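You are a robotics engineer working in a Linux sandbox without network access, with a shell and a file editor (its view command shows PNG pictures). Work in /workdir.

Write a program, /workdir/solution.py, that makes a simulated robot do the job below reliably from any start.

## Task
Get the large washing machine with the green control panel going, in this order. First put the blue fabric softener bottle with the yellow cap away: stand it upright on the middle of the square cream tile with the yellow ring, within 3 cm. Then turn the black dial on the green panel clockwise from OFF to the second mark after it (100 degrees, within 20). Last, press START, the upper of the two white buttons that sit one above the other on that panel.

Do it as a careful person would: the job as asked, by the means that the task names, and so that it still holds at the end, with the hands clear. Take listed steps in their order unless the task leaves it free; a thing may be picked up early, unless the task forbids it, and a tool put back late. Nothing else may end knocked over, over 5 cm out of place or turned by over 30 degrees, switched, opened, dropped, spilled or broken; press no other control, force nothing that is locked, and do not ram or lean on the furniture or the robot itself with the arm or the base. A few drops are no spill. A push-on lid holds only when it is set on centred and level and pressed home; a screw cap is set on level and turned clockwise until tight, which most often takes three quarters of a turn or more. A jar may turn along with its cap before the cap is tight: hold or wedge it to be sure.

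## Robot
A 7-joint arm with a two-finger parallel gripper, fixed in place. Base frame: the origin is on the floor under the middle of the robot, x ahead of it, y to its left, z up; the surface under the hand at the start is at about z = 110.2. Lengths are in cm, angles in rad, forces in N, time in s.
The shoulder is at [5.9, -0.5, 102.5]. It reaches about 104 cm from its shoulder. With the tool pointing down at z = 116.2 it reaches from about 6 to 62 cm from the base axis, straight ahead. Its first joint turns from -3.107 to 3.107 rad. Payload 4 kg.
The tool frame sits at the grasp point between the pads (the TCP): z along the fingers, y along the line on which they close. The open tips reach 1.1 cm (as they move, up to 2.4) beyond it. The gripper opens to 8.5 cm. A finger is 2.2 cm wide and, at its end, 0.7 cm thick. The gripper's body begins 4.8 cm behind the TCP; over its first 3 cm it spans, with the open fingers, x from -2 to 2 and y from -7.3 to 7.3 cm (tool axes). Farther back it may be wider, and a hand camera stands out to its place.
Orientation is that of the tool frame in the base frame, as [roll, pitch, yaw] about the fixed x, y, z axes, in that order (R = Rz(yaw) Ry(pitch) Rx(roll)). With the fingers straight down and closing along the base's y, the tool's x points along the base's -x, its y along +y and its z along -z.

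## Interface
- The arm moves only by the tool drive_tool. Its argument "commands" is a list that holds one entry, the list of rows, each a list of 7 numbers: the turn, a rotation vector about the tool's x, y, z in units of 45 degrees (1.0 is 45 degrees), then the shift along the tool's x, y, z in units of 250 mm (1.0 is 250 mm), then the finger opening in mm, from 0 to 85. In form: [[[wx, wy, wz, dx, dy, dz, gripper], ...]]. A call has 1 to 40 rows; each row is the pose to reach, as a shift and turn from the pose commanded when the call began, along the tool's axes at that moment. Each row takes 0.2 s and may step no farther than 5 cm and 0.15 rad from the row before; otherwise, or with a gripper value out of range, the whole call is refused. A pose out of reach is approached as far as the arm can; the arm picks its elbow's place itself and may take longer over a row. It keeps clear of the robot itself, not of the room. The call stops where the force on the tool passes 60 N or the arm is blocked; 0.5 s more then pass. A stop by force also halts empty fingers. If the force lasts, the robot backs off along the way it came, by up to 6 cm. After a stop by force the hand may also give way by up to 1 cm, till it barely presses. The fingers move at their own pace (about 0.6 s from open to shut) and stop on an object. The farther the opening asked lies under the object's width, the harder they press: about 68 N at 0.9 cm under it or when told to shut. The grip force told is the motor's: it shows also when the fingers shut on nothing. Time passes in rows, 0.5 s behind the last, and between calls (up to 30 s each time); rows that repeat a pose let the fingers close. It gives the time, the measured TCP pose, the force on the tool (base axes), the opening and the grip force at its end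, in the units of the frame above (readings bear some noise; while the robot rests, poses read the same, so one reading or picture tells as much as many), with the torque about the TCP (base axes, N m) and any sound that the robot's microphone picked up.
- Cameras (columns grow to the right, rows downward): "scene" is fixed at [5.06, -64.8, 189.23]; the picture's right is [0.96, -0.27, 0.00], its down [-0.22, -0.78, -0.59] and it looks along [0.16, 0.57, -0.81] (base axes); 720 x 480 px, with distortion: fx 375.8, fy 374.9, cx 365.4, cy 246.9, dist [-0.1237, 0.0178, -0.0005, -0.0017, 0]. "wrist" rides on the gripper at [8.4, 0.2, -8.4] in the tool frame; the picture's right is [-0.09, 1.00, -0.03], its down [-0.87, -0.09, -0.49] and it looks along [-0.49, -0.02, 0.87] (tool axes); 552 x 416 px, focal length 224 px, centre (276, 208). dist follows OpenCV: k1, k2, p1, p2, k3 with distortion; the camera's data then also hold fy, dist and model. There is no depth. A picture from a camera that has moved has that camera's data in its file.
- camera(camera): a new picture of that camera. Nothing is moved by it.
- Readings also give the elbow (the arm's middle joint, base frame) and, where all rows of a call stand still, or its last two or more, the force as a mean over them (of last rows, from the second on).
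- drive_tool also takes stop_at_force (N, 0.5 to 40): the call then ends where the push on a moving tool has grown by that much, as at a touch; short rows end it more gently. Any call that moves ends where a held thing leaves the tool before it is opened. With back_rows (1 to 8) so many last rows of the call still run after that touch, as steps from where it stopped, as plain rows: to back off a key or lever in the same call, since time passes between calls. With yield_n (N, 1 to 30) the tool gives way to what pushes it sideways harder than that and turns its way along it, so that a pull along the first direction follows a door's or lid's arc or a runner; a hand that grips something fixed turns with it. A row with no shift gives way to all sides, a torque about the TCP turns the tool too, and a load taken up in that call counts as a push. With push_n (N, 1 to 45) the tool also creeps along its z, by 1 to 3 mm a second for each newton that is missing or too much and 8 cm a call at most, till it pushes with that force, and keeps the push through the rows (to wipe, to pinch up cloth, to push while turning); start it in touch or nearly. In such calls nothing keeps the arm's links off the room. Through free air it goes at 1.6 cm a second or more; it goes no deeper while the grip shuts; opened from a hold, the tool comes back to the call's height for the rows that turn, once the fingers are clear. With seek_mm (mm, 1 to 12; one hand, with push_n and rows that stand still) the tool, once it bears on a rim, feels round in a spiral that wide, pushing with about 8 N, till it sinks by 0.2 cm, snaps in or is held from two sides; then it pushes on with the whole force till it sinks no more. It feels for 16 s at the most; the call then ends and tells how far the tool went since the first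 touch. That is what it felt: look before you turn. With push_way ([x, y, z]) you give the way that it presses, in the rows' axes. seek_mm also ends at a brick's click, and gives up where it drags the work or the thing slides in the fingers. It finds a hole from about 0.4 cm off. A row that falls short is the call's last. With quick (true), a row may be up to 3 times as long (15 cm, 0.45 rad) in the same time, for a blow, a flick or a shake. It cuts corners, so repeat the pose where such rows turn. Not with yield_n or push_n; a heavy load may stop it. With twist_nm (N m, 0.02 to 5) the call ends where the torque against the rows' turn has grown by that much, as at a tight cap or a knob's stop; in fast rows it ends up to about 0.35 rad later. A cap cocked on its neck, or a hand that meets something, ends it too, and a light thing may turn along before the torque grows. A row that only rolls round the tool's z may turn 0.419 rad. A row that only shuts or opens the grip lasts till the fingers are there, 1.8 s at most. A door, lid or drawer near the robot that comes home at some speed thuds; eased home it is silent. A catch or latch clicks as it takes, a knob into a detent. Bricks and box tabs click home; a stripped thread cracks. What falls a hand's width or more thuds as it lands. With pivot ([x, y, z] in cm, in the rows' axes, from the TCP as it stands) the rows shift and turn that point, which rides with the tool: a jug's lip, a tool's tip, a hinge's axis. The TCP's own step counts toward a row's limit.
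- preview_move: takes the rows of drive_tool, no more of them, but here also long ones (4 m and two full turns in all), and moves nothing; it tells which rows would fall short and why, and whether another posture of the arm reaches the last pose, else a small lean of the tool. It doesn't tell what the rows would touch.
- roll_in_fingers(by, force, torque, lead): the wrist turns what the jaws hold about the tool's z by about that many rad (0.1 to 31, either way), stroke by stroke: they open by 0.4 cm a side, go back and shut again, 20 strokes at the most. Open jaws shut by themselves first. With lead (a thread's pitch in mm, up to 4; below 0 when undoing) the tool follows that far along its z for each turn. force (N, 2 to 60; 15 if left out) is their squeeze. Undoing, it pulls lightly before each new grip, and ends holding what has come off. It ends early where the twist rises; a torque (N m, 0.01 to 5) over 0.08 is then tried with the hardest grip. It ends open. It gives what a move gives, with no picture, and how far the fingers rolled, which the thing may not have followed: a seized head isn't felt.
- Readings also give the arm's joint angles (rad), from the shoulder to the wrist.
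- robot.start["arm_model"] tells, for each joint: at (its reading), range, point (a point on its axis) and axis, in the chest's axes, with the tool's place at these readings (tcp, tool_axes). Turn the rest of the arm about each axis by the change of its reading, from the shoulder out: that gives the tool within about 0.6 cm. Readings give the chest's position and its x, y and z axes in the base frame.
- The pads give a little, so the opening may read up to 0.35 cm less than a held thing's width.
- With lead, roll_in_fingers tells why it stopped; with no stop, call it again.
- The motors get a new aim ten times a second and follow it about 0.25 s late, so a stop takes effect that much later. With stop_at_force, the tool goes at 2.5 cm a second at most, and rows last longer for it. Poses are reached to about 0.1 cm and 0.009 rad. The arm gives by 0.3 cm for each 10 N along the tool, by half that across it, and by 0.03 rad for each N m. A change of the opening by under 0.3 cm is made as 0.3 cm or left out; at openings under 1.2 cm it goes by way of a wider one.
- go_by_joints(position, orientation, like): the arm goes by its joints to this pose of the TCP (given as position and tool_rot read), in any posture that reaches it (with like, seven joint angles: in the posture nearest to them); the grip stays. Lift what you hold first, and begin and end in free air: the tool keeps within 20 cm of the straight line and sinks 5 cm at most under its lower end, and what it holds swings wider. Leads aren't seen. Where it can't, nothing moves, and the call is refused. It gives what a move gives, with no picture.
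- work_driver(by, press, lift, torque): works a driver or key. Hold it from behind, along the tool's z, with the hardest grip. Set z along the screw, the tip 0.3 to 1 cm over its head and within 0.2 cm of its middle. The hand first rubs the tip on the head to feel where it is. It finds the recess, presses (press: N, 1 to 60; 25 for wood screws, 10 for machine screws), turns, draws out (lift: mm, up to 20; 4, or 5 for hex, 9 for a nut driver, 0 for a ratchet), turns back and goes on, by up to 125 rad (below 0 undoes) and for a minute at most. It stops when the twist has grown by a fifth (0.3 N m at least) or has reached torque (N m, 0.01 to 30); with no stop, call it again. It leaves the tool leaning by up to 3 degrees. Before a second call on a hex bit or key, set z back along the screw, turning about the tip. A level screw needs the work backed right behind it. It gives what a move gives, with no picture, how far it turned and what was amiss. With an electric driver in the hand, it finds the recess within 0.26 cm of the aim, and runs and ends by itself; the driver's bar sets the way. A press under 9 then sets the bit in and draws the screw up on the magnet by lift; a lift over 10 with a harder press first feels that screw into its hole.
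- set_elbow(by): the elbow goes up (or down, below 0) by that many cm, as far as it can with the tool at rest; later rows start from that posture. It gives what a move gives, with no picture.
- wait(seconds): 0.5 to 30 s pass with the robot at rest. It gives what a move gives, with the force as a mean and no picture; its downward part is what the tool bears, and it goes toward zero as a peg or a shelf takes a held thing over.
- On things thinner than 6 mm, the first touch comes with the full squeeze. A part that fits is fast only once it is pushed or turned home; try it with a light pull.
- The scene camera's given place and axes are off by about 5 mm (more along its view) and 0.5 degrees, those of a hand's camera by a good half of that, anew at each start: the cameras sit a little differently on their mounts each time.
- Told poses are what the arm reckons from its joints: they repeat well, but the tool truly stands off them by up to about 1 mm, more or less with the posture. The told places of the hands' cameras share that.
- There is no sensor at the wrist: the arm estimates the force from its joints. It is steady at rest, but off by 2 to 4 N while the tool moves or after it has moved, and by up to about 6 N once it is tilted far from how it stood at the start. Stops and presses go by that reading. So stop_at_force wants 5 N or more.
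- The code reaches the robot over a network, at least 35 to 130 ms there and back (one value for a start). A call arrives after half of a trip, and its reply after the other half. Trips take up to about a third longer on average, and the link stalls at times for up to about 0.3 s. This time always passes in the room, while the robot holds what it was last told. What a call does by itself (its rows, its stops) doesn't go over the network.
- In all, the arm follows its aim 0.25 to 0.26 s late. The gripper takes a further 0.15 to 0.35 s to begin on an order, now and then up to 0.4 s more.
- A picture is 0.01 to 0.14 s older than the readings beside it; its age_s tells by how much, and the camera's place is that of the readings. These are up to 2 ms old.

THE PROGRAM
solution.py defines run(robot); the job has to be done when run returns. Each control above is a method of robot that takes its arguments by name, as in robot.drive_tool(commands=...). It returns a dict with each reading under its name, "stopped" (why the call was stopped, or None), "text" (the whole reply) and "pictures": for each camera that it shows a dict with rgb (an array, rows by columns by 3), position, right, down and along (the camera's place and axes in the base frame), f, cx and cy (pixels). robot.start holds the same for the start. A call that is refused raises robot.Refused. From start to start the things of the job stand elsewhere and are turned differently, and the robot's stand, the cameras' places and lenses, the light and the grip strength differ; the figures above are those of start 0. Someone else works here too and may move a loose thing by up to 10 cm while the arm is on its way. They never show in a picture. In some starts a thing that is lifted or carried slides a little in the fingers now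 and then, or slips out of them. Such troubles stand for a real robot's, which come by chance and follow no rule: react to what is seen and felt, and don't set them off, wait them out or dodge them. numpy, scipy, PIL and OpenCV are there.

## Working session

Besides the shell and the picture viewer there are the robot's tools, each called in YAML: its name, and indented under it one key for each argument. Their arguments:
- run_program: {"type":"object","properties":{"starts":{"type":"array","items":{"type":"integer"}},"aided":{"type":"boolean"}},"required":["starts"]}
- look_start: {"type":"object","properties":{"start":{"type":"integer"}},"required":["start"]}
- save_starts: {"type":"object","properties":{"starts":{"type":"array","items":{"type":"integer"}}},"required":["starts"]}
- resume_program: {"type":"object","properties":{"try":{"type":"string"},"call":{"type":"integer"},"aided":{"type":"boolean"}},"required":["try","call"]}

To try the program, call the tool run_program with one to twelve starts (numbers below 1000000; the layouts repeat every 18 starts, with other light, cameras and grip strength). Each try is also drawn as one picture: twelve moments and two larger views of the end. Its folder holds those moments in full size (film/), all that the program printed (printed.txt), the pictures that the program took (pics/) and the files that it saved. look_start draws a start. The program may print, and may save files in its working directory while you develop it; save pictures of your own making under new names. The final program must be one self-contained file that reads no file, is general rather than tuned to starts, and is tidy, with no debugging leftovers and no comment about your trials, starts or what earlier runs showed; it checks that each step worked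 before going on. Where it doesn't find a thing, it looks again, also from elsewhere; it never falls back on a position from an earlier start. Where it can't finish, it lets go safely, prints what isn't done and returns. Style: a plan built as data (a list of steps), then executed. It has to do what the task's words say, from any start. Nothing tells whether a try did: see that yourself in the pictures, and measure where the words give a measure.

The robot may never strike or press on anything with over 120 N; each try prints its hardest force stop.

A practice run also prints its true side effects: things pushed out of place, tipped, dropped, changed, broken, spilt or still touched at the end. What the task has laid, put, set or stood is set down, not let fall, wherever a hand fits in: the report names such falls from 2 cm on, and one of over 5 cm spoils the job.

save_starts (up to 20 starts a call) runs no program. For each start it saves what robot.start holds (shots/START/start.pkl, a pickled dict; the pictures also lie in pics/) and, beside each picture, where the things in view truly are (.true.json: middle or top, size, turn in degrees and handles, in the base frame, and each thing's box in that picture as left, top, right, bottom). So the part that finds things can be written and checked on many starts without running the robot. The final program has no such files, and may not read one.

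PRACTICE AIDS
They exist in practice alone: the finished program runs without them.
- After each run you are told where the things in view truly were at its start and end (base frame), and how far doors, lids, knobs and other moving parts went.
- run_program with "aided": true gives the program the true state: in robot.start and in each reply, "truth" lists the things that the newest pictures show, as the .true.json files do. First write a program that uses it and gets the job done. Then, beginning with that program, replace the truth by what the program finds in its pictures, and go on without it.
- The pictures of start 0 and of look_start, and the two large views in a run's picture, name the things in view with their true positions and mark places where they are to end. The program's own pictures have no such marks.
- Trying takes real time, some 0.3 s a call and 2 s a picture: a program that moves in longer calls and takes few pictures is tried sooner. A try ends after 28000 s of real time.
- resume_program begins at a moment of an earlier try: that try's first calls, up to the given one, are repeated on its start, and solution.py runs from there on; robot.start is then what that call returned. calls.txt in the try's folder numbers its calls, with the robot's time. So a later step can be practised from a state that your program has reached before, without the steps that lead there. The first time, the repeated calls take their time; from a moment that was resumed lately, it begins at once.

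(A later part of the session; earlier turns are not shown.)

```bash
cd /workdir; cat > dump2.py <<'E'
import pickle, json, numpy as np, sys, os
ss=sorted([int(s) for s in os.listdir('shots')],key=lambda s:(s%18,s))
for s in ss:
    d=pickle.load(open(f'shots/{s}/start.pkl','rb'))
    t={o['name']:o for o in json.load(open(f'shots/{s}/pics/000_scene.true.json'))['things']}
    D=t.get('large washer cycle dial')
    if D is None: print(s,'no dial'); continue
    a=np.arctan2(D['axis'][1],D['axis'][0]); M=np.array([[np.cos(a),np.sin(a)],[-np.sin(a),np.cos(a)]])
    f=lambda p:np.round(M@(np.array(p[:2])-D['centre'][:2]),1)
    b=t['fabric softener']
    print(s,'yaw',round(np.degrees(a)),'dial',D['now'],'sh',f([6,0]),'bot',f(b['centre']),b['size'],round(b['yaw']-np.degrees(a)+90),b['foot_top_z'][0],'tile',f(t['glazed wall tile']['centre']),t['glazed wall tile']['size'][0],'dish',f(t['enamel dish']['centre']) if 'enamel dish' in t else '', 'j7',d['joint angles'][6], 'wf',d['pictures']['wrist']['f'])
E
python dump2.py
cat > solution.py <<'E'
import numpy as np, time, pickle
from scipy.spatial.transform import Rotation as Rot

def frame(yaw, pitch, roll=0.0):
    z=np.array([np.cos(yaw)*np.cos(pitch),np.sin(yaw)*np.cos(pitch),-np.sin(pitch)])
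    x=np.array([np.cos(yaw)*np.sin(pitch),np.sin(yaw)*np.sin(pitch),np.cos(pitch)])
    return np.column_stack([x,np.cross(z,x),z])@Rot.from_rotvec([0,0,roll]).as_matrix()
class Arm:
    def __init__(s,robot):
        s.r=robot; s.last=robot.start; s.w=85; s.log=[]
    @property
    def p(s): return np.array(s.last['position'])
    @property
    def R(s): return Rot.from_euler('xyz',s.last['tool_rot']).as_matrix()
    def move(s,p=None,R=None,w=None,step=4.0,turn=0.12,**kw):
        p=s.p if p is None else np.array(p); R=s.R if R is None else R
        if w is not None: s.w=w
        d=s.R.T@(p-s.p); rv=Rot.from_matrix(s.R.T@R).as_rotvec()
        n=int(min(40,max(1,np.ceil(np.linalg.norm(d)/step),np.ceil(np.linalg.norm(rv)/turn))))
        rows=[[*(rv*k/n/(np.pi/4)),*(d*k/n/25),s.w] for k in range(1,n+1)]
        t=time.time()
        s.last=s.r.drive_tool(commands=[[[float(v) for v in r] for r in rows]],**kw)
        print('move',np.round(p,1),'|',s.last['text'].split('chest')[0].replace('\n','; '),'|',s.last['stopped'],list(s.last['pictures']),round(time.time()-t,1))
        return s.last
    def pic(s,c='wrist'):
        r=s.r.camera(camera=c); s.log.append((c,dict(r['pictures'][c]),r.get('truth'),s.p,s.R)); return r
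def run(robot):
    a=Arm(robot); T={o['name']:o for o in robot.start['truth']}
    sh=np.array([6,0,102.5]); rad=np.radians
    cap=np.array(T['fabric softener']['centre']); cap[2]=T['fabric softener']['foot_top_z'][0]+24.9
    dial=T['large washer cycle dial']; ax=np.array(dial['axis']); yaw=np.arctan2(ax[1],ax[0])
    a.move(a.p+[0,0,12])
    R=frame(yaw,rad(30)); p=sh+[40*np.cos(yaw),40*np.sin(yaw),41]
    a.last=robot.go_by_joints(position=list(p),orientation=list(Rot.from_matrix(R).as_euler('xyz')),like=[-yaw,-0.3,0,1.3,0,1.0,0])
    print(a.last['text']); print(a.last.keys())
    print(a.pic()['text']); a.pic('scene')
    for dy in (-0.35,0.35):
        a.move(sh+[40*np.cos(yaw+dy),40*np.sin(yaw+dy),41],frame(yaw,rad(30))); a.pic()
    by=np.arctan2(cap[1],cap[0]-6); u=np.array([np.cos(by),np.sin(by),0])
    a.move(cap-22*u+[0,0,-12],frame(by,rad(0))); a.pic(); a.pic('scene')
    a.move(cap-12*u+[0,0,-10],frame(by,rad(0))); a.pic()
    a.move(cap-10*u+[0,0,3],frame(by,rad(20))); a.pic()
    D=np.array(dial['handles'][0]); R=frame(yaw,rad(20))
    a.move(D-R[:,2]*30+[0,0,8],R); a.pic()
    a.move(D-R[:,2]*20,R); a.pic()
    a.move(D-R[:,2]*8,R); a.pic()
    a.move(D-R[:,2]*4,R); a.pic(); a.pic('scene')
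    pickle.dump(a.log,open('log.pkl','wb'))
E
```

```text
0 yaw -5 dial 0.0 sh [-88.9 -19. ] bot [-22.9 -29.5] [11.2, 6.6, 26.3] -15 110.2 tile [-45.1 -48.8] 11.0 dish [-48.6 -11.1] j7 -2.967 wf 224.4
18 yaw -5 dial 0.0 sh [-88.9 -19. ] bot [-22.9 -29.5] [11.2, 6.6, 26.3] -15 110.2 tile [-45.1 -48.8] 11.0 dish [-48.6 -11.1] j7 -2.218 wf 244.1
36 yaw -5 dial 0.0 sh [-88.9 -19. ] bot [-22.9 -29.5] [11.2, 6.6, 26.3] -15 110.2 tile [-45.1 -48.8] 11.0 dish [-48.6 -11.1] j7 -2.967 wf 239.3
54 yaw -5 dial 0.0 sh [-88.9 -19. ] bot [-22.9 -29.5] [11.2, 6.6, 26.3] -15 110.2 tile [-45.1 -48.8] 11.0 dish [-48.6 -11.1] j7 -2.967 wf 238.5
1 yaw 5 dial 0.0 sh [-88.4 -18.4] bot [-17.4 -18.7] [11.2, 6.6, 26.3] -7 111.3 tile [-25.6 -42.3] 11.0 dish [-29.6  -5.5] j7 2.548 wf 227.5
19 yaw 5 dial 0.0 sh [-88.4 -18.4] bot [-17.4 -18.7] [11.2, 6.6, 26.3] -7 111.3 tile [-25.6 -42.3] 11.0 dish [-29.6  -5.5] j7 2.918 wf 267.3
2 yaw 43 dial 0.0 sh [-88. -23.] bot [-18.3 -35.4] [11.2, 6.6, 26.3] -11 109.9 tile [-21.2 -49.2] 11.0 dish  j7 2.616 wf 229.2
20 yaw 43 dial 0.0 sh [-88. -23.] bot [-18.3 -35.4] [11.2, 6.6, 26.3] -11 109.9 tile [-21.2 -49.2] 11.0 dish  j7 2.702 wf 246.8
3 yaw -46 dial 0.0 sh [-88.6 -17.6] bot [-10.2 -19.2] [11.2, 6.6, 26.3] -16 109.7 tile [-35.2 -49. ] 11.0 dish  j7 2.766 wf 262.5
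21 yaw -46 dial 0.0 sh [-88.6 -17.6] bot [-10.2 -19.2] [11.2, 6.6, 26.3] -16 109.7 tile [-35.2 -49. ] 11.0 dish  j7 2.766 wf 253.6
4 yaw 42 dial 0.0 sh [-87.8 -25.9] bot [-13.6 -20.5] [11.2, 6.6, 26.3] 13 111.0 tile [-40.4 -49.4] 11.0 dish  j7 -2.742 wf 220.8
22 yaw 42 dial 0.0 sh [-87.8 -25.9] bot [-13.6 -20.5] [11.2, 6.6, 26.3] 13 111.0 tile [-40.4 -49.4] 11.0 dish  j7 -2.74 wf 267.7
5 yaw -2 dial 0.0 sh [-86.5 -23. ] bot [-26.8 -20.8] [11.2, 6.6, 26.3] -19 111.1 tile [-20.4 -48.6] 11.0 dish [-15.   -7.6] j7 2.389 wf 230.9
23 yaw -2 dial 0.0 sh [-86.5 -23. ] bot [-26.8 -20.8] [11.2, 6.6, 26.3] -19 111.1 tile [-20.4 -48.6] 11.0 dish [-15.   -7.6] j7 2.585 wf 255.7
6 yaw -5 dial 0.0 sh [-88.  -17.9] bot [-37.7 -23.7] [11.2, 6.6, 26.3] -8 109.5 tile [-26.2 -42.9] 11.0 dish [-30.1  -4. ] j7 -2.224 wf 249.3
24 yaw -5 dial 0.0 sh [-88.  -17.9] bot [-37.7 -23.7] [11.2, 6.6, 26.3] -8 109.5 tile [-26.2 -42.9] 11.0 dish [-30.1  -4. ] j7 -2.128 wf 233.5
7 yaw -50 dial 0.0 sh [-90.1 -15.9] bot [-38.3 -23.2] [11.2, 6.6, 26.3] -17 109.8 tile [-40.7 -49.4] 11.0 dish [-39.   -2.7] j7 2.417 wf 251.4
25 yaw -50 dial 0.0 sh [-90.1 -15.9] bot [-38.3 -23.2] [11.2, 6.6, 26.3] -17 109.8 tile [-40.7 -49.4] 11.0 dish [-39.   -2.7] j7 2.417 wf 245.7
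8 yaw -1 dial 0.0 sh [-89.1 -19.2] bot [-25.3 -26.4] [11.2, 6.6, 26.3] 2 110.2 tile [-44.4 -49.2] 11.0 dish [-41.9  -4. ] j7 -3.044 wf 270.6
26 yaw -1 dial 0.0 sh [-89.1 -19.2] bot [-25.3 -26.4] [11.2, 6.6, 26.3] 2 110.2 tile [-44.4 -49.2] 11.0 dish [-41.9  -4. ] j7 -3.046 wf 221.8
9 yaw -48 dial 0.0 sh [-87.6 -14.9] bot [-16.7 -29.1] [11.2, 6.6, 26.3] -20 111.2 tile [-46.7 -50. ] 11.0 dish [-44.5  -4.9] j7 2.409 wf 218.3
27 yaw -48 dial 0.0 sh [-87.6 -14.9] bot [-16.7 -29.1] [11.2, 6.6, 26.3] -20 111.2 tile [-46.7 -50. ] 11.0 dish [-44.5  -4.9] j7 2.409 wf 233.7
10 yaw 4 dial 0.0 sh [-89.2 -19.1] bot [-12.5 -19.5] [11.2, 6.6, 26.3] 0 110.9 tile [-34.8 -49.8] 11.0 dish [-31.8  -4.6] j7 -2.48 wf 265.5
28 yaw 4 dial 0.0 sh [-89.2 -19.1] bot [-12.5 -19.5] [11.2, 6.6, 26.3] 0 110.9 tile [-34.8 -49.8] 11.0 dish [-31.8  -4.6] j7 -2.48 wf 275.0
11 yaw 1 dial 0.0 sh [-89.1 -21.2] bot [-30.2 -21.5] [11.2, 6.6, 26.3] -14 109.9 tile [-26.1 -43.9] 11.0 dish [-27.8  -1.1] j7 -2.471 wf 249.5
29 yaw 1 dial 0.0 sh [-89.1 -21.2] bot [-30.2 -21.5] [11.2, 6.6, 26.3] -14 109.9 tile [-26.1 -43.9] 11.0 dish [-27.8  -1.1] j7 -2.471 wf 254.9
12 yaw 42 dial 0.0 sh [-88.5 -25.3] bot [-13.8 -21.8] [11.2, 6.6, 26.3] 18 109.6 tile [-21.  -48.6] 11.0 dish  j7 2.485 wf 276.0
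30 yaw 42 dial 0.0 sh [-88.5 -25.3] bot [-13.8 -21.8] [11.2, 6.6, 26.3] 18 109.6 tile [-21.  -48.6] 11.0 dish  j7 -2.721 wf 230.1
13 yaw 49 dial 0.0 sh [-88.2 -23. ] bot [-35.7 -32.8] [11.2, 6.6, 26.3] 18 111.0 tile [-45.7 -48.4] 11.0 dish  j7 -2.834 wf 271.7
31 yaw 49 dial 0.0 sh [-88.2 -23. ] bot [-35.7 -32.8] [11.2, 6.6, 26.3] 18 111.0 tile [-45.7 -48.4] 11.0 dish  j7 -2.834 wf 258.4
14 yaw 2 dial 0.0 sh [-88.6 -20.3] bot [-17.9 -26.9] [11.2, 6.6, 26.3] -2 109.8 tile [-23.6 -49.3] 11.0 dish [-25.1  -7.4] j7 -2.456 wf 265.5
32 yaw 2 dial 0.0 sh [-88.6 -20.3] bot [-17.9 -26.9] [11.2, 6.6, 26.3] -2 109.8 tile [-23.6 -49.3] 11.0 dish [-25.1  -7.4] j7 3.039 wf 266.5
15 yaw -4 dial 0.0 sh [-87.2 -20.1] bot [-12.3 -38.9] [11.2, 6.6, 26.3] 15 109.5 tile [-33.6 -49.4] 11.0 dish [-27.5 -11.6] j7 -2.128 wf 217.8
33 yaw -4 dial 0.0 sh [-87.2 -20.1] bot [-12.3 -38.9] [11.2, 6.6, 26.3] 15 109.5 tile [-33.6 -49.4] 11.0 dish [-27.5 -11.6] j7 -2.983 wf 220.1
16 yaw -4 dial 0.0 sh [-88.2 -23.1] bot [ -9.  -23.9] [11.2, 6.6, 26.3] 13 110.3 tile [-44.1 -48.4] 11.0 dish [-47.5  -4.9] j7 -2.053 wf 223.0
34 yaw -4 dial 0.0 sh [-88.2 -23.1] bot [ -9.  -23.9] [11.2, 6.6, 26.3] 13 110.3 tile [-44.1 -48.4] 11.0 dish [-47.5  -4.9] j7 -2.053 wf 254.4
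17 yaw -42 dial 0.0 sh [-90.3 -19. ] bot [-31.  -22.8] [11.2, 6.6, 26.3] 11 110.4 tile [-46.1 -49.5] 11.0 dish [-43.8  -1.8] j7 2.534 wf 230.9
35 yaw -42 dial 0.0 sh [-90.3 -19. ] bot [-31.  -22.8] [11.2, 6.6, 26.3] 11 110.4 tile [-46.1 -49.5] 11.0 dish [-43.8  -1.8] j7 2.566 wf 266.4
```

run_program:
  starts: [0]
  aided: true

```text
start 0: the program ran to its end; ended at 29 s after 24 calls; force stops 0; side effects: none; picture: runs/003_start0/film.png
truly, at the start (base frame, cm): fabric softener middle [70.7, -16.8, 123.4], turned -110.0 degrees; glazed wall tile middle [46.8, -33.9, 110.7], turned 155.0 degrees; large washer cycle dial middle [96.3, 10.4, 119.2], turned to 0.0 degrees (shut 0.0, open 250.0); large washer start button middle [94.2, -22.5, 119.9], slid to -0.0 (shut 0.0, open 0.3); enamel dish middle [46.9, 4.0, 112.0], turned 167.0 degrees; large washer lid middle [62.5, -12.4, 109.8], turned to -0.0 degrees (shut 0.0, open 100.0); lid middle [70.7, -16.8, 135.1], turned -110.0 degrees
truly, at the end (base frame, cm): fabric softener middle [70.7, -16.8, 123.4], turned -110.0 degrees; glazed wall tile middle [46.8, -33.9, 110.7], turned 155.0 degrees; large washer cycle dial middle [96.3, 10.4, 119.2], turned to 0.0 degrees (shut 0.0, open 250.0); large washer start button middle [94.2, -22.5, 119.9], slid to -0.0 (shut 0.0, open 0.3); large washer temperature button middle [94.3, -2.5, 114.7], slid to -0.0 (shut 0.0, open 0.3); large washer extra rinse button middle [92.2, -22.3, 114.2], slid to -0.0 (shut 0.0, open 0.3); lid middle [70.7, -16.8, 135.1], turned -110.0 degrees; large washer lid middle [62.5, -12.4, 109.8], turned to -0.0 degrees (shut 0.0, open 100.0); black cabinet right door middle [68.9, 44.0, 110.9],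 turned to 0.0 degrees (shut 0.0, open 80.0)
truly, parts that move: large washer cycle dial turns from 0 (shut) to 250 (open) degrees: 0 at the start, 0 to 0 on the way, 0 at the end; large washer start button slides from 0 (shut) to 3 (open) mm: -0 at the start, -0 to -0 on the way, -0 at the end; large washer lid turns from 0 (shut) to 100 (open) degrees: -0 at the start, -0 to -0 on the way, -0 at the end; large washer extra rinse button slides from 0 (shut) to 3 (open) mm: -0 at the start, -0 to -0 on the way, -0 at the end; large washer temperature button slides from 0 (shut) to 3 (open) mm: -0 at the start, -0 to -0 on the way, -0 at the end; clothespin jaw turns from 0 (shut) to 14 (open) degrees: -0 at the start, -0 to -0 on the way, -0 at the end; black cabinet right door turns from 0 (shut) to 80 (open) degrees: 0 at the start, 0 to 0 on the way, 0 at the end
 -1.568, 2.611]; ft_force: [4.7, -3.8, -3.0]; moment: [-0.4, -0.45, 0.2]; width: 8.52; finger_force: 0.1; joint angles: [1.559, -0.845, 0.834, 2.534, 2.243, 1.36, -1.838]; elbow: [6.39, -31.2, 130.8]; joints allow a turn about the tool's z of: [1.745, -6.109];  | None [] 4.4
move [ 59.1 -13.8 125.1] | clock: 21.0; position: [59.16, -13.75, 125.09]; tool_rot: [1.447, -1.569, 1.443]; ft_force: [4.0, -3.1, -3.3]; moment: [-0.49, -0.66, 0.1]; width: 8.52; finger_force: 0.1; joint angles: [1.724, -0.894, 1.112, 2.281, 2.41, 1.222, -1.724]; elbow: [11.81, -31.9, 129.29]; joints allow a turn about the tool's z of: [2.269, -5.934];  | None [] 1.0
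move [ 61.  -14.3 138.1] | clock: 22.8; position: [60.98, -14.35, 138.14]; tool_rot: [-3.142, -1.216, -0.257]; ft_force: [4.6, -3.1, -2.5]; moment: [-0.43, -0.33, 0.12]; width: 8.52; finger_force: 0.0; joint angles: [1.705, -0.649, 0.937, 1.529, 1.487, 1.157, -0.904]; elbow: [10.18, -24.7, 136.3]; joints allow a turn about the tool's z of: [2.793, -3.84];  | None [] 1.3
move [ 67.6  13.2 137.8] | clock: 25.0; position: [67.59, 13.13, 137.87]; tool_rot: [3.129, -1.23, -0.087]; ft_force: [3.2, -2.7, -3.0]; moment: [-0.35, -0.33, 0.25]; width: 8.52; finger_force: 0.0; joint angles: [2.534, -0.41, 1.543, 1.349, 1.489, 1.129, -1.136]; elbow: [19.99, -8.3, 141.29]; joints allow a turn about the tool's z of: [1.92, -4.189];  | None [] 1.8
move [ 77.   12.3 126.3] | clock: 26.7; position: [77.02, 12.36, 126.21]; tool_rot: [-3.131, -1.22, -0.102]; ft_force: [3.7, -2.2, -2.4]; moment: [-0.31, -0.18, 0.05]; width: 8.52; finger_force: 0.1; joint angles: [2.688, -0.625, 1.78, 1.44, 1.768, 0.997, -1.354]; elbow: [28.19, -9.39, 137.0]; joints allow a turn about the tool's z of: [1.745, -4.363];  | None [] 1.3
move [ 88.2  11.2 122.2] | clock: 28.0; position: [88.21, 11.3, 122.23]; tool_rot: [-3.14, -1.218, -0.096]; ft_force: [4.2, -2.0, -2.3]; moment: [-0.35, -0.24, 0.07]; width: 8.52; finger_force: 0.1; joint angles: [2.854, -0.86, 1.887, 1.126, 1.874, 0.925, -1.197]; elbow: [36.62, -7.62, 130.4]; joints allow a turn about the tool's z of: [1.92, -4.189];  | None [] 1.0
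move [ 92.   10.9 120.9] | clock: 29.1; position: [91.95, 10.84, 121.02]; tool_rot: [-3.138, -1.22, -0.098]; ft_force: [3.7, -2.7, -1.9]; moment: [-0.21, -0.05, 0.22]; width: 8.52; finger_force: 0.1; joint angles: [2.909, -0.939, 1.904, 0.984, 1.883, 0.888, -1.112]; elbow: [39.0, -6.39, 127.79]; joints allow a turn about the tool's z of: [2.443, -4.189];  | None [] 0.8
```

```bash
cd /workdir; ls -R runs/003_start0; cat runs/003_start0/printed.txt; cat runs/003_start0/calls.txt | cut -c1-200
```

```text
runs/003_start0:
calls.txt
film
film.png
log.pkl
pics
printed.txt
solution.py

runs/003_start0/film:
00_0s.png
01_10s.png
02_10s.png
03_11s.png
04_20s.png
05_20s.png
06_20s.png
07_20s.png
08_25s.png
09_29s.png
10_29s.png
11_29s.png

runs/003_start0/pics:
000_scene.json
000_scene.png
000_wrist.json
000_wrist.png
004_wrist.json
004_wrist.png
005_scene.json
005_scene.png
007_wrist.json
007_wrist.png
009_wrist.json
009_wrist.png
012_wrist.json
012_wrist.png
013_scene.json
013_scene.png
015_wrist.json
015_wrist.png
017_wrist.json
017_wrist.png
020_wrist.json
020_wrist.png
022_wrist.json
022_wrist.png
024_wrist.json
024_wrist.png
026_wrist.json
026_wrist.png
027_scene.json
027_scene.png
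move [ 36.9  -5.3 124.8] | clock: 1.2; position: [36.87, -5.3, 124.77]; tool_rot: [3.142, -0.002, 3.141]; ft_force: [0.8, 0.0, -0.3]; moment: [0.04, 0.21, 0.09]; width: 8.52; finger_force: 0.1; joint angles: [-0.161, 0.047, 0.014, 1.157, 0.0, 1.937, -2.967]; elbow: [7.89, -0.91, 144.51]; joints allow a turn about the tool's z of: [0.0, -5.934];  | None [] 1.0
clock: 10.3
position: [45.78, -3.81, 143.46]
tool_rot: [-3.133, -1.044, -0.108]
ft_force: [3.9, -2.8, -2.6]
moment: [0.03, -0.08, 0.09]
width: 8.52
finger_force: 0.2
joint angles: [0.016, -0.326, 0.051, 1.337, 0.073, 1.087, -0.058]
elbow: [-7.49, -0.71, 142.29]
chest position: [-0.01, -0.01, 102.46]
chest axes: [[1.0, 0.0, 0.0], [0.0, 1.0, 0.0], [0.0, 0.0, 1.0]]
dict_keys(['stopped', 'text', 'clock', 'position', 'tool_rot', 'ft_force', 'moment', 'width', 'finger_force', 'joint angles', 'elbow', 'chest position', 'chest axes', 'truth', 'pictures'])
taken
move [ 42.1 -17.2 143.5] | clock: 11.9; position: [42.16, -17.25, 143.64]; tool_rot: [3.134, -1.051, -0.08]; ft_force: [4.0, -1.8, -2.2]; moment: [-0.12, -0.16, 0.07]; width: 8.52; finger_force: 0.2; joint angles: [0.194, -0.368, 0.567, 1.302, -0.129, 1.148, 0.354]; elbow: [-8.41, -3.5, 141.91]; joints allow a turn about the tool's z of: [3.84, -3.491];  | None [] 1.1
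move [ 44.7  10.1 143.5] | clock: 14.0; position: [44.86, 10.01, 143.45]; tool_rot: [3.142, -1.044, -0.108]; ft_force: [4.1, -2.9, -1.3]; moment: [-0.02, 0.0, 0.11]; width: 8.52; finger_force: 0.1; joint angles: [-0.218, -0.293, -0.536, 1.267, 0.288, 1.178, -0.456]; elbow: [-6.32, 2.1, 142.7]; joints allow a turn about the tool's z of: [0.175, -3.84];  | None [] 1.6
move [ 49.4 -11.3 123.1] | clock: 19.6; position: [49.59, -11.19, 123.07]; tool_rot: [0.286, -1.568, 2.611]; ft_force: [4.7, -3.8, -3.0]; moment: [-0.4, -0.45, 0.2]; width: 8.52; finger_force: 0.1; joint angles: [1.559, -0.845, 0.834, 2.534, 2.243, 1.36, -1.838]; elbow: [6.39, -31.2, 130.8]; joints allow a turn about the tool's z of: [1.745, -6.109];  | None [] 4.4
move [ 59.1 -13.8 125.1] | clock: 21.0; position: [59.16, -13.75, 125.09]; tool_rot: [1.447, -1.569, 1.443]; ft_force: [4.0, -3.1, -3.3]; moment: [-0.49, -0.66, 0.1]; width: 8.52; finger_force: 0.1; joint angles: [1.724, -0.894, 1.112, 2.281, 2.41, 1.222, -1.724]; elbow: [11.81, -31.9, 129.29]; joints allow a turn about the tool's z of: [2.269, -5.934];  | None [] 1.0
move [ 61.  -14.3 138.1] | clock: 22.8; position: [60.98, -14.35, 138.14]; tool_rot: [-3.142, -1.216, -0.257]; ft_force: [4.6, -3.1, -2.5]; moment: [-0.43, -0.33, 0.12]; width: 8.52; finger_force: 0.0; joint angles: [1.705, -0.649, 0.937, 1.529, 1.487, 1.157, -0.904]; elbow: [10.18, -24.7, 136.3]; joints allow a turn about the tool's z of: [2.793, -3.84];  | None [] 1.3
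move [ 67.6  13.2 137.8] | clock: 25.0; position: [67.59, 13.13, 137.87]; tool_rot: [3.129, -1.23, -0.087]; ft_force: [3.2, -2.7, -3.0]; moment: [-0.35, -0.33, 0.25]; width: 8.52; finger_force: 0.0; joint angles: [2.534, -0.41, 1.543, 1.349, 1.489, 1.129, -1.136]; elbow: [19.99, -8.3, 141.29]; joints allow a turn about the tool's z of: [1.92, -4.189];  | None [] 1.8
move [ 77.   12.3 126.3] | clock: 26.7; position: [77.02, 12.36, 126.21]; tool_rot: [-3.131, -1.22, -0.102]; ft_force: [3.7, -2.2, -2.4]; moment: [-0.31, -0.18, 0.05]; width: 8.52; finger_force: 0.1; joint angles: [2.688, -0.625, 1.78, 1.44, 1.768, 0.997, -1.354]; elbow: [28.19, -9.39, 137.0]; joints allow a turn about the tool's z of: [1.745, -4.363];  | None [] 1.3
move [ 88.2  11.2 122.2] | clock: 28.0; position: [88.21, 11.3, 122.23]; tool_rot: [-3.14, -1.218, -0.096]; ft_force: [4.2, -2.0, -2.3]; moment: [-0.35, -0.24, 0.07]; width: 8.52; finger_force: 0.1; joint angles: [2.854, -0.86, 1.887, 1.126, 1.874, 0.925, -1.197]; elbow: [36.62, -7.62, 130.4]; joints allow a turn about the tool's z of: [1.92, -4.189];  | None [] 1.0
move [ 92.   10.9 120.9] | clock: 29.1; position: [91.95, 10.84, 121.02]; tool_rot: [-3.138, -1.22, -0.098]; ft_force: [3.7, -2.7, -1.9]; moment: [-0.21, -0.05, 0.22]; width: 8.52; finger_force: 0.1; joint angles: [2.909, -0.939, 1.904, 0.984, 1.883, 0.888, -1.112]; elbow: [39.0, -6.39, 127.79]; joints allow a turn about the tool's z of: [2.443, -4.189];  | None [] 0.8
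1 1.2 s drive_tool
2 10.3 s go_by_joints
3 10.4 s camera
4 10.5 s camera
5 11.9 s drive_tool
6 12.0 s camera
7 14.0 s drive_tool
8 14.1 s camera
9 19.6 s drive_tool
10 19.7 s camera
11 19.8 s camera
12 21.0 s drive_tool
13 21.1 s camera
14 22.8 s drive_tool
15 22.8 s camera
16 25.0 s drive_tool
17 25.2 s camera
18 26.7 s drive_tool
19 26.8 s camera
20 28.0 s drive_tool
21 28.1 s camera
22 29.1 s drive_tool
23 29.2 s camera
24 29.3 s camera
```

View /workdir/runs/003_start0/film.png

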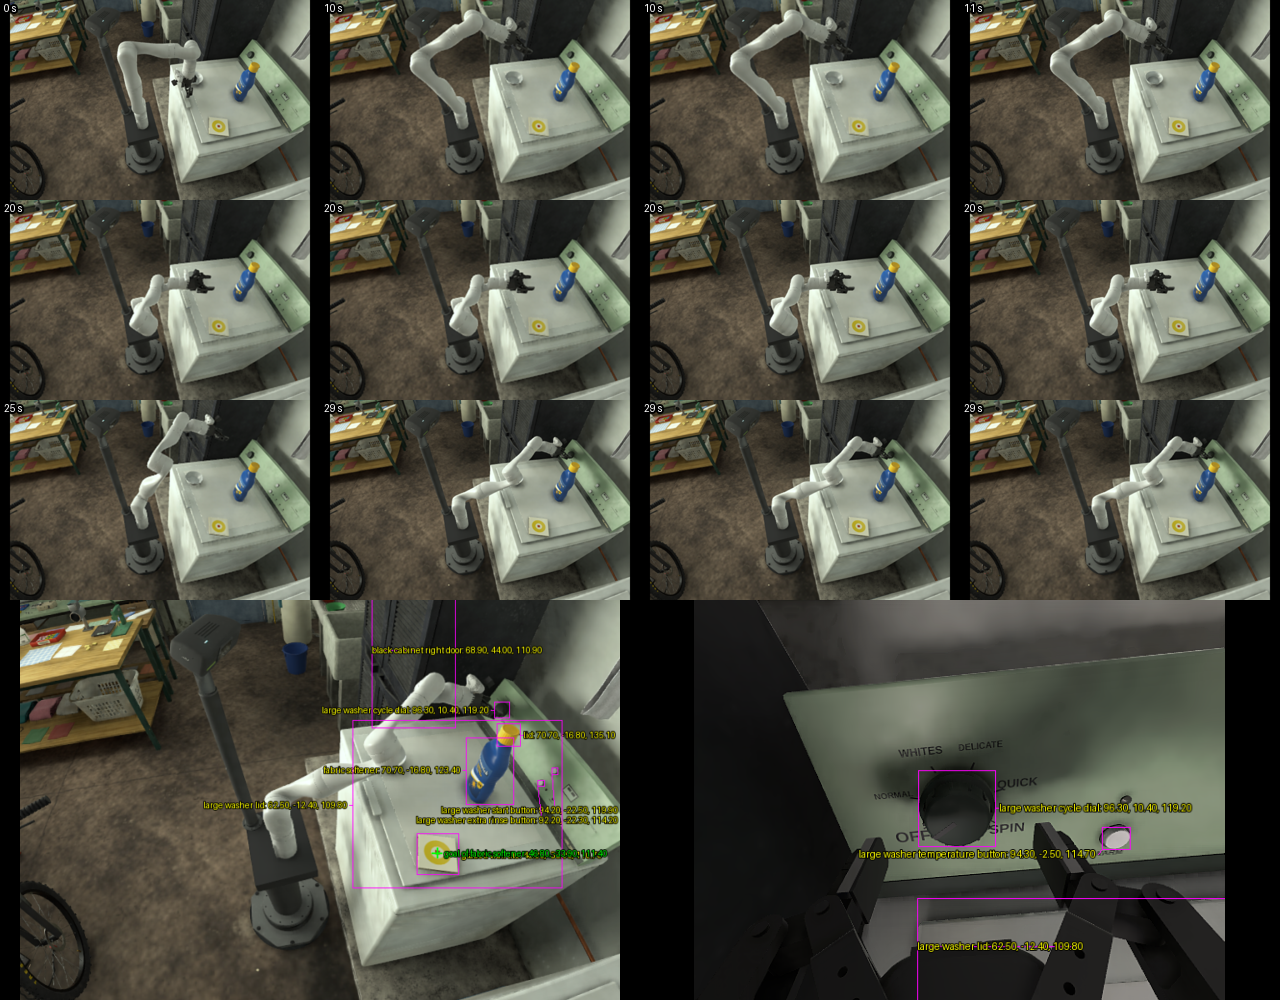

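```bash
cd /workdir; cat > mont.py <<'E'
import sys
from PIL import Image, ImageDraw
def mont(files,out,cols=3,scale=1.0,label=True):
    ims=[Image.open(f).convert('RGB') if isinstance(f,str) else Image.fromarray(f) for f in files]
    w=int(max(i.width for i in ims)*scale);h=int(max(i.height for i in ims)*scale)
    M=Image.new('RGB',(w*cols,h*((len(ims)+cols-1)//cols)))
    for k,i in enumerate(ims):
        i=i.resize((int(i.width*scale),int(i.height*scale)),Image.LANCZOS)
        if label and isinstance(files[k],str): ImageDraw.Draw(i).text((2,2),files[k][-40:],fill=(255,0,255))
        M.paste(i,((k%cols)*w,(k//cols)*h))
    M.save(out)
if __name__=='__main__':
    mont(sys.argv[4:],sys.argv[1],int(sys.argv[2]),float(sys.argv[3]))
E
P=runs/003_start0/pics; python mont.py m.png 3 1 $P/{004,007,009,012,015,017,020,022,024}_wrist.png
python -c "
from PIL import Image
import numpy as np
a=np.array(Image.open('$P/026_wrist.png').convert('RGB').crop((170,120,390,290)).resize((1100,850),Image.BICUBIC)).astype(float)
Image.fromarray((255*(a/255)**0.5).astype('uint8')).save('z.png')"
```

```text
(no output)
```

View /workdir/m.png

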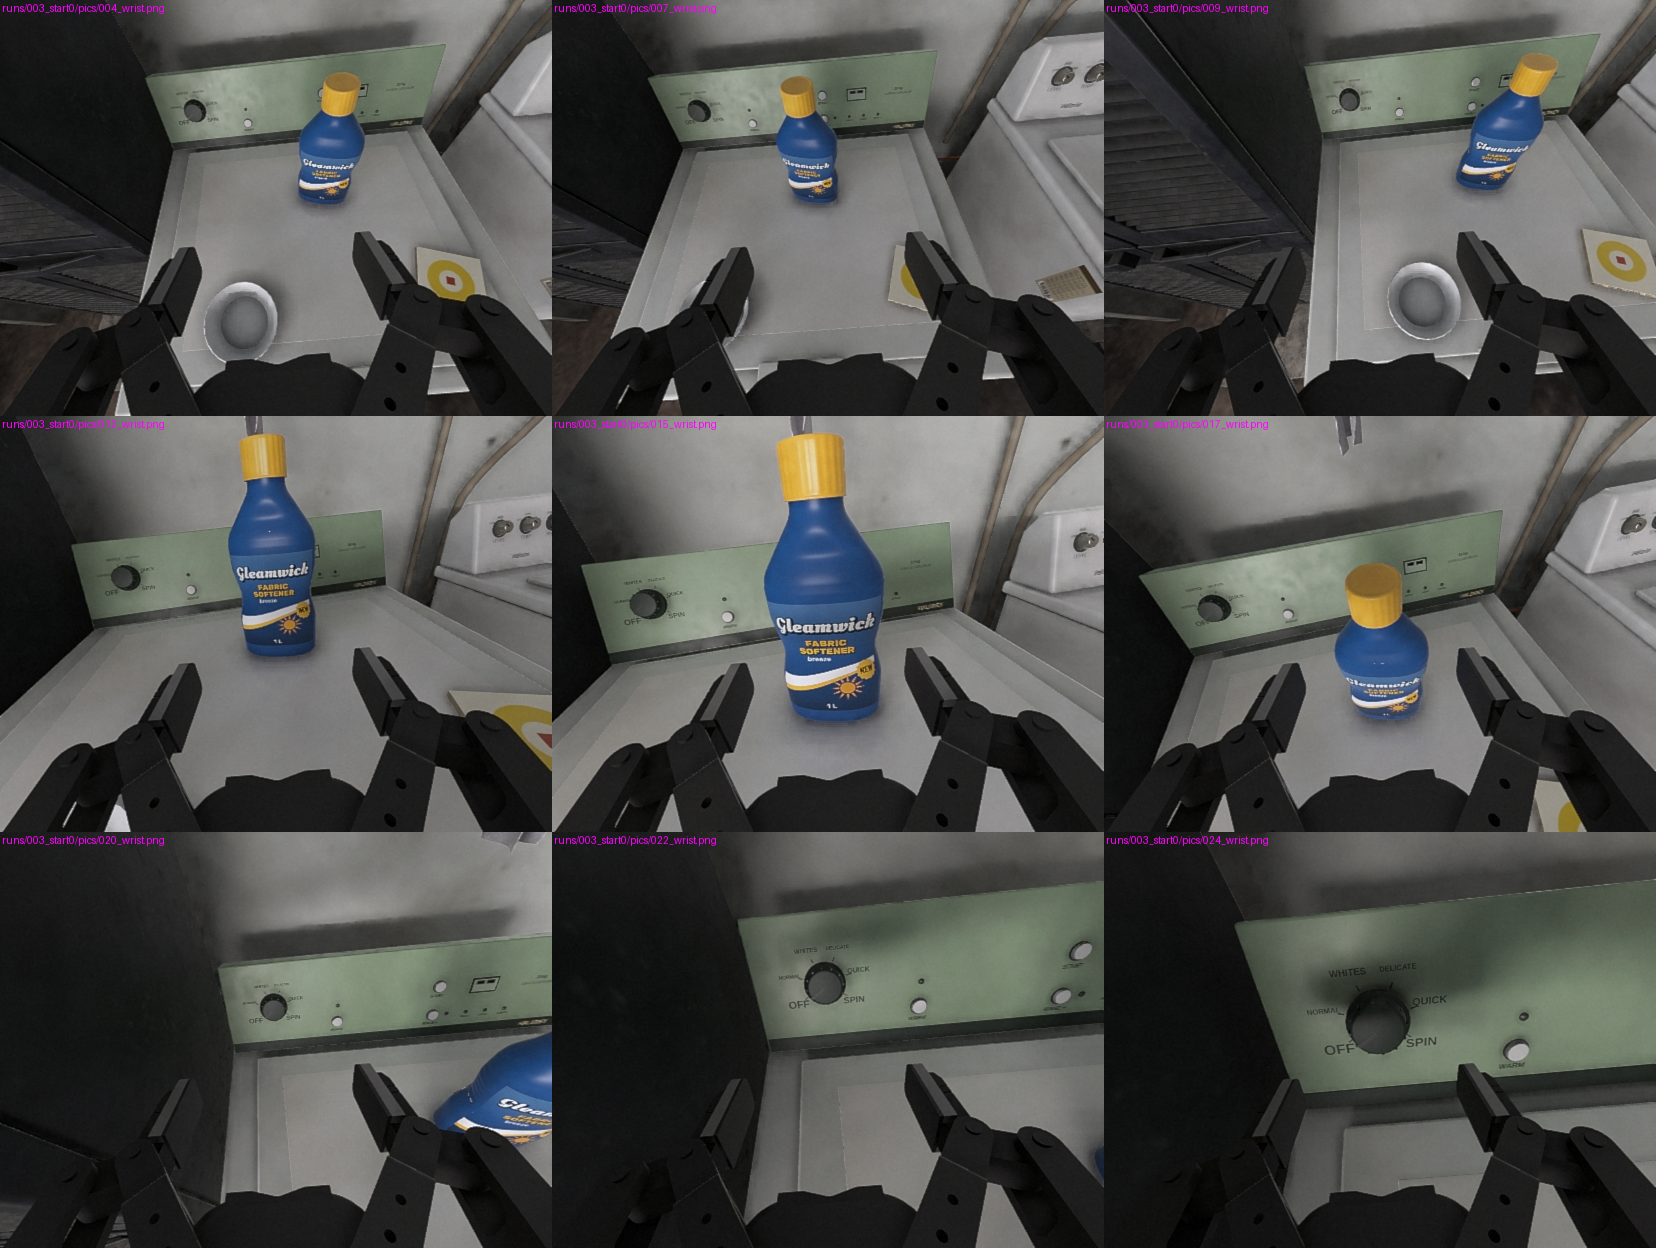

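View /workdir/z.png

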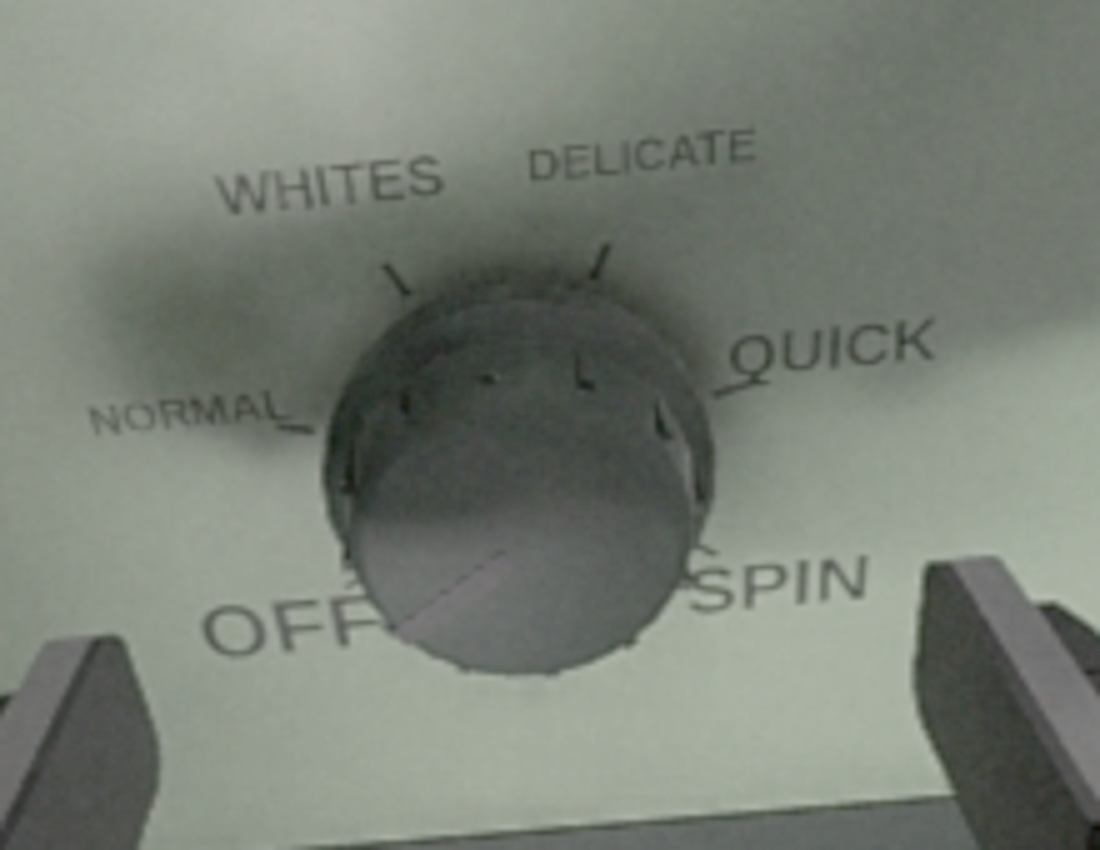

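```bash
cd /workdir; cat > geo.py <<'E'
import numpy as np, cv2, pickle, json
from PIL import Image
def proj(c,P):
    P=np.asarray(P,float)-np.array(c['position'])
    z=P@np.array(c['along']); x=P@np.array(c['right'])/z; y=P@np.array(c['down'])/z
    if 'dist' in c:
        k1,k2,p1,p2,k3=c['dist']; r=x*x+y*y; g=1+k1*r+k2*r*r+k3*r**3
        x,y=x*g+2*p1*x*y+p2*(r+2*x*x), y*g+p1*(r+2*y*y)+2*p2*x*y
    return np.stack([c['f']*x+c['cx'],c.get('fy',c['f'])*y+c['cy']],-1)
def rect(c,o,u,v,ur,vr,res,grid=True,gamma=1):
    U,V=np.meshgrid(np.arange(ur[0],ur[1],1/res),np.arange(vr[1],vr[0],-1/res))
    q=proj(c,np.array(o)+U[...,None]*u+V[...,None]*v).astype('f4')
    im=cv2.remap(c['rgb'],q[...,0],q[...,1],cv2.INTER_CUBIC)
    im=(255*(im/255)**gamma).astype('uint8')
    if grid:
        im[::res,::2]=(255,0,0); im[::2,::res]=(255,0,0)
        im[int(vr[1]*res)%(5*res)::5*res]=(255,0,255); im[:,int(-ur[0]*res)%(5*res)::5*res]=(255,0,255)
    return im
def load(f):
    c=json.load(open(f[:-4]+'.json')); c={k:(np.array(v) if isinstance(v,list) else v) for k,v in c.items()}
    c['rgb']=np.array(Image.open(f).convert('RGB')); return c
E
python - <<'E'
from geo import *
P='runs/003_start0/pics/'
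a=np.radians(-110); u=np.array([np.cos(a),np.sin(a),0]); z=np.array([0,0,1.])
A=rect(load(P+'015_wrist.png'),[70.7,-16.8,110.2],u,z,(-8,8),(-1,29),30)
yaw=np.radians(-5.6); r=np.array([np.sin(yaw),-np.cos(yaw),0]); n=np.array([np.cos(yaw)*.94,np.sin(yaw)*.94,-.342]); up=np.cross(r,n)
B=rect(load(P+'020_wrist.png'),[97.3,10.3,118.8],r,up,(-12,50),(-12,11),18)
C=rect(load(P+'007_wrist.png'),[97.3,10.3,118.8],r,up,(-12,66),(-12,11),14,False)
M=np.zeros((900,480+B.shape[1],3),'uint8'); M[:,:480]=A; M[:B.shape[0],480:]=B; M[450:450+C.shape[0],480:480+C.shape[1]]=C
Image.fromarray(M).save('z.png')
L=pickle.load(open('runs/003_start0/log.pkl','rb'))
for o in L[-1][2]: print(o)
E
```

```text
{'name': 'fabric softener', 'centre': [70.7, -16.8, 123.4], 'size': [11.2, 6.6, 26.3], 'yaw': -110.0, 'tilt': 0, 'foot_top_z': [110.2, 136.5]}
{'name': 'glazed wall tile', 'centre': [46.8, -33.9, 110.7], 'size': [11.0, 11.0, 0.9], 'yaw': 155.0, 'tilt': 0, 'foot_top_z': [110.2, 111.1]}
{'name': 'large washer cycle dial', 'centre': [96.3, 10.4, 119.2], 'handles': [[95.7, 10.5, 119.5]], 'moves': 'turns', 'axis': [0.94, -0.09, -0.34], 'pivot': [97.3, 10.3, 118.8], 'now': 0.0, 'shut_open': [0.0, 250.0]}
{'name': 'large washer start button', 'centre': [94.2, -22.5, 119.9], 'handles': [[93.9, -22.5, 120.0]], 'moves': 'slides', 'axis': [0.94, -0.09, -0.34], 'now': -0.0, 'shut_open': [0.0, 0.3]}
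{'name': 'large washer temperature button', 'centre': [94.3, -2.5, 114.7], 'handles': [[94.0, -2.4, 114.8]], 'moves': 'slides', 'axis': [0.94, -0.09, -0.34], 'now': -0.0, 'shut_open': [0.0, 0.3]}
{'name': 'large washer extra rinse button', 'centre': [92.2, -22.3, 114.2], 'handles': [[91.9, -22.3, 114.3]], 'moves': 'slides', 'axis': [0.94, -0.09, -0.34], 'now': -0.0, 'shut_open': [0.0, 0.3]}
{'name': 'lid', 'centre': [70.7, -16.8, 135.1], 'size': [5.0, 5.0, 3.6], 'yaw': -110.0, 'tilt': 0, 'foot_top_z': [133.3, 136.9]}
{'name': 'large washer lid', 'centre': [62.5, -12.4, 109.8], 'handles': [[35.4, -9.8, 110.5]], 'moves': 'turns', 'axis': [0.1, 1.0, 0.0], 'pivot': [88.9, -15.0, 110.1], 'now': -0.0, 'shut_open': [0.0, 100.0]}
{'name': 'black cabinet right door', 'centre': [68.9, 44.0, 110.9], 'handles': [[65.0, 51.7, 108.3]], 'moves': 'turns', 'axis': [0.0, 0.0, 1.0], 'pivot': [67.2, 27.2, 11.3], 'now': 0.0, 'shut_open': [0.0, 80.0]}
```

View /workdir/z.png

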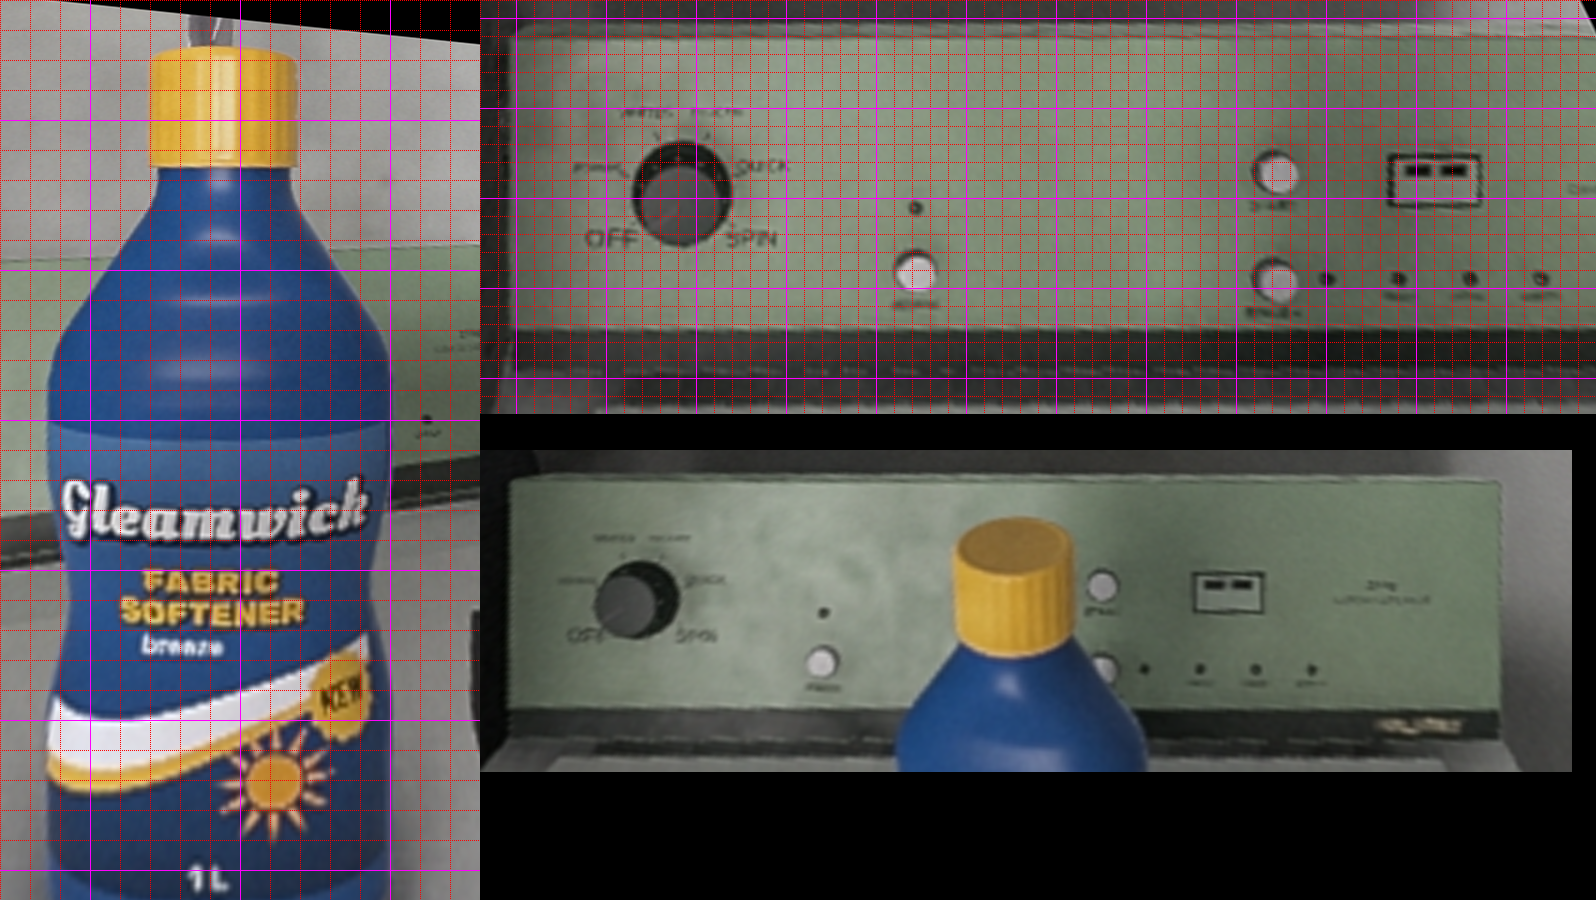

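```bash
cd /workdir; python - <<'E'
s=open('solution.py').read()
s=s[:s.index('def run')]
s=s.replace("""s.last['text'].split('chest')[0].replace('\\n','; ')""","""'; '.join(l for l in s.last['text'].split('\\n') if not l.startswith(('chest','elbow','joints allow','tool_rot')))""")
open('lib0.py','w').write(s)
s+='''
def run(robot):
    a=Arm(robot); T={o['name']:o for o in robot.start['truth']}
    def upd():
        T.update({o['name']:o for o in a.pic()['truth']})
    sh=np.array([6,0,102.5]); rad=np.radians
    dial=T['large washer cycle dial']; ax=np.array(dial['axis']); yaw=np.arctan2(ax[1],ax[0])
    a.move(a.p+[0,0,12])
    R=frame(yaw,rad(30)); p=sh+[40*np.cos(yaw),40*np.sin(yaw),41]
    a.last=robot.go_by_joints(position=list(p),orientation=list(Rot.from_matrix(R).as_euler('xyz')),like=[-yaw,-0.3,0,1.3,0,1.0,0])
    for k in range(2):
        upd()
        cap=np.array(T['fabric softener']['centre']); cap[2]=T['fabric softener']['foot_top_z'][0]+24.7
        print('cap',cap)
        by=np.arctan2(cap[1],cap[0]-6); R=frame(by,rad(22))
        a.move(cap-8*R[:,2],R)
    a.move(cap,R,step=2); upd()
    a.move(w=0); print(a.last.keys()); a.pic()
    a.move(a.p+[0,0,2.5],step=0.7); upd(); a.pic('scene'); print(T['fabric softener'],T['lid'])
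    t=np.array(T['glazed wall tile']['centre']); t[2]=a.p[2]
    ty=np.arctan2(t[1],t[0]-6); R=frame(ty,rad(22))
    a.move(t,R,step=2,turn=0.05); upd(); a.pic('scene'); print(T['fabric softener'],T['lid'],T['glazed wall tile'])
    a.move(a.p-[0,0,3],step=0.2,stop_at_force=7)
    print(robot.wait(seconds=0.5)['text'])
    a.move(w=85); a.move(a.p-8*R[:,2],step=2); upd(); print(T['fabric softener'],T['lid'])
    a.move(a.p+[0,0,6])
    D=np.array(dial['handles'][0]); R=frame(yaw,rad(20))
    a.move(D-R[:,2]*30+[0,0,10],R); upd()
    R=frame(yaw,rad(20),rad(-50))
    a.move(D-R[:,2]*8,R); a.pic()
    a.move(D,R,w=65,step=1,stop_at_force=10); a.pic()
    a.move(w=0); a.pic()
    for k in range(10):
        a.move(D,frame(yaw,rad(20),rad(-40+10*k)),turn=0.06)
        print([o['now'] for o in a.last['truth'] if 'dial' in o['name']])
    a.move(w=65); a.move(D-R[:,2]*4,step=1); a.pic()
    R=frame(yaw,rad(20)); a.move(D-R[:,2]*4,R); a.pic()
    a.move(D-R[:,2]*12,R,w=0); upd()
    B=np.array(T['large washer start button']['handles'][0]); n=R[:,2]
    R=frame(yaw-0.15,rad(20))
    a.move(B-n*10,R); a.pic(); a.pic('scene')
    a.move(B-n*4,R); a.pic()
    a.move(B-n*1,R,step=0.15,stop_at_force=6); a.pic()
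    print([o['now'] for o in a.last['truth'] if 'start' in o['name']])
    a.move(a.p+n*1,R,step=0.1,stop_at_force=12); a.pic()
    print([o['now'] for o in a.last['truth'] if 'start' in o['name']])
    a.move(B-n*10,R); a.pic(); a.pic('scene')
    print(robot.wait(seconds=3)['text']); a.pic()
    pickle.dump(a.log,open('log.pkl','wb'))
'''
open('solution.py','w').write(s)
E
```

```text
(no output)
```

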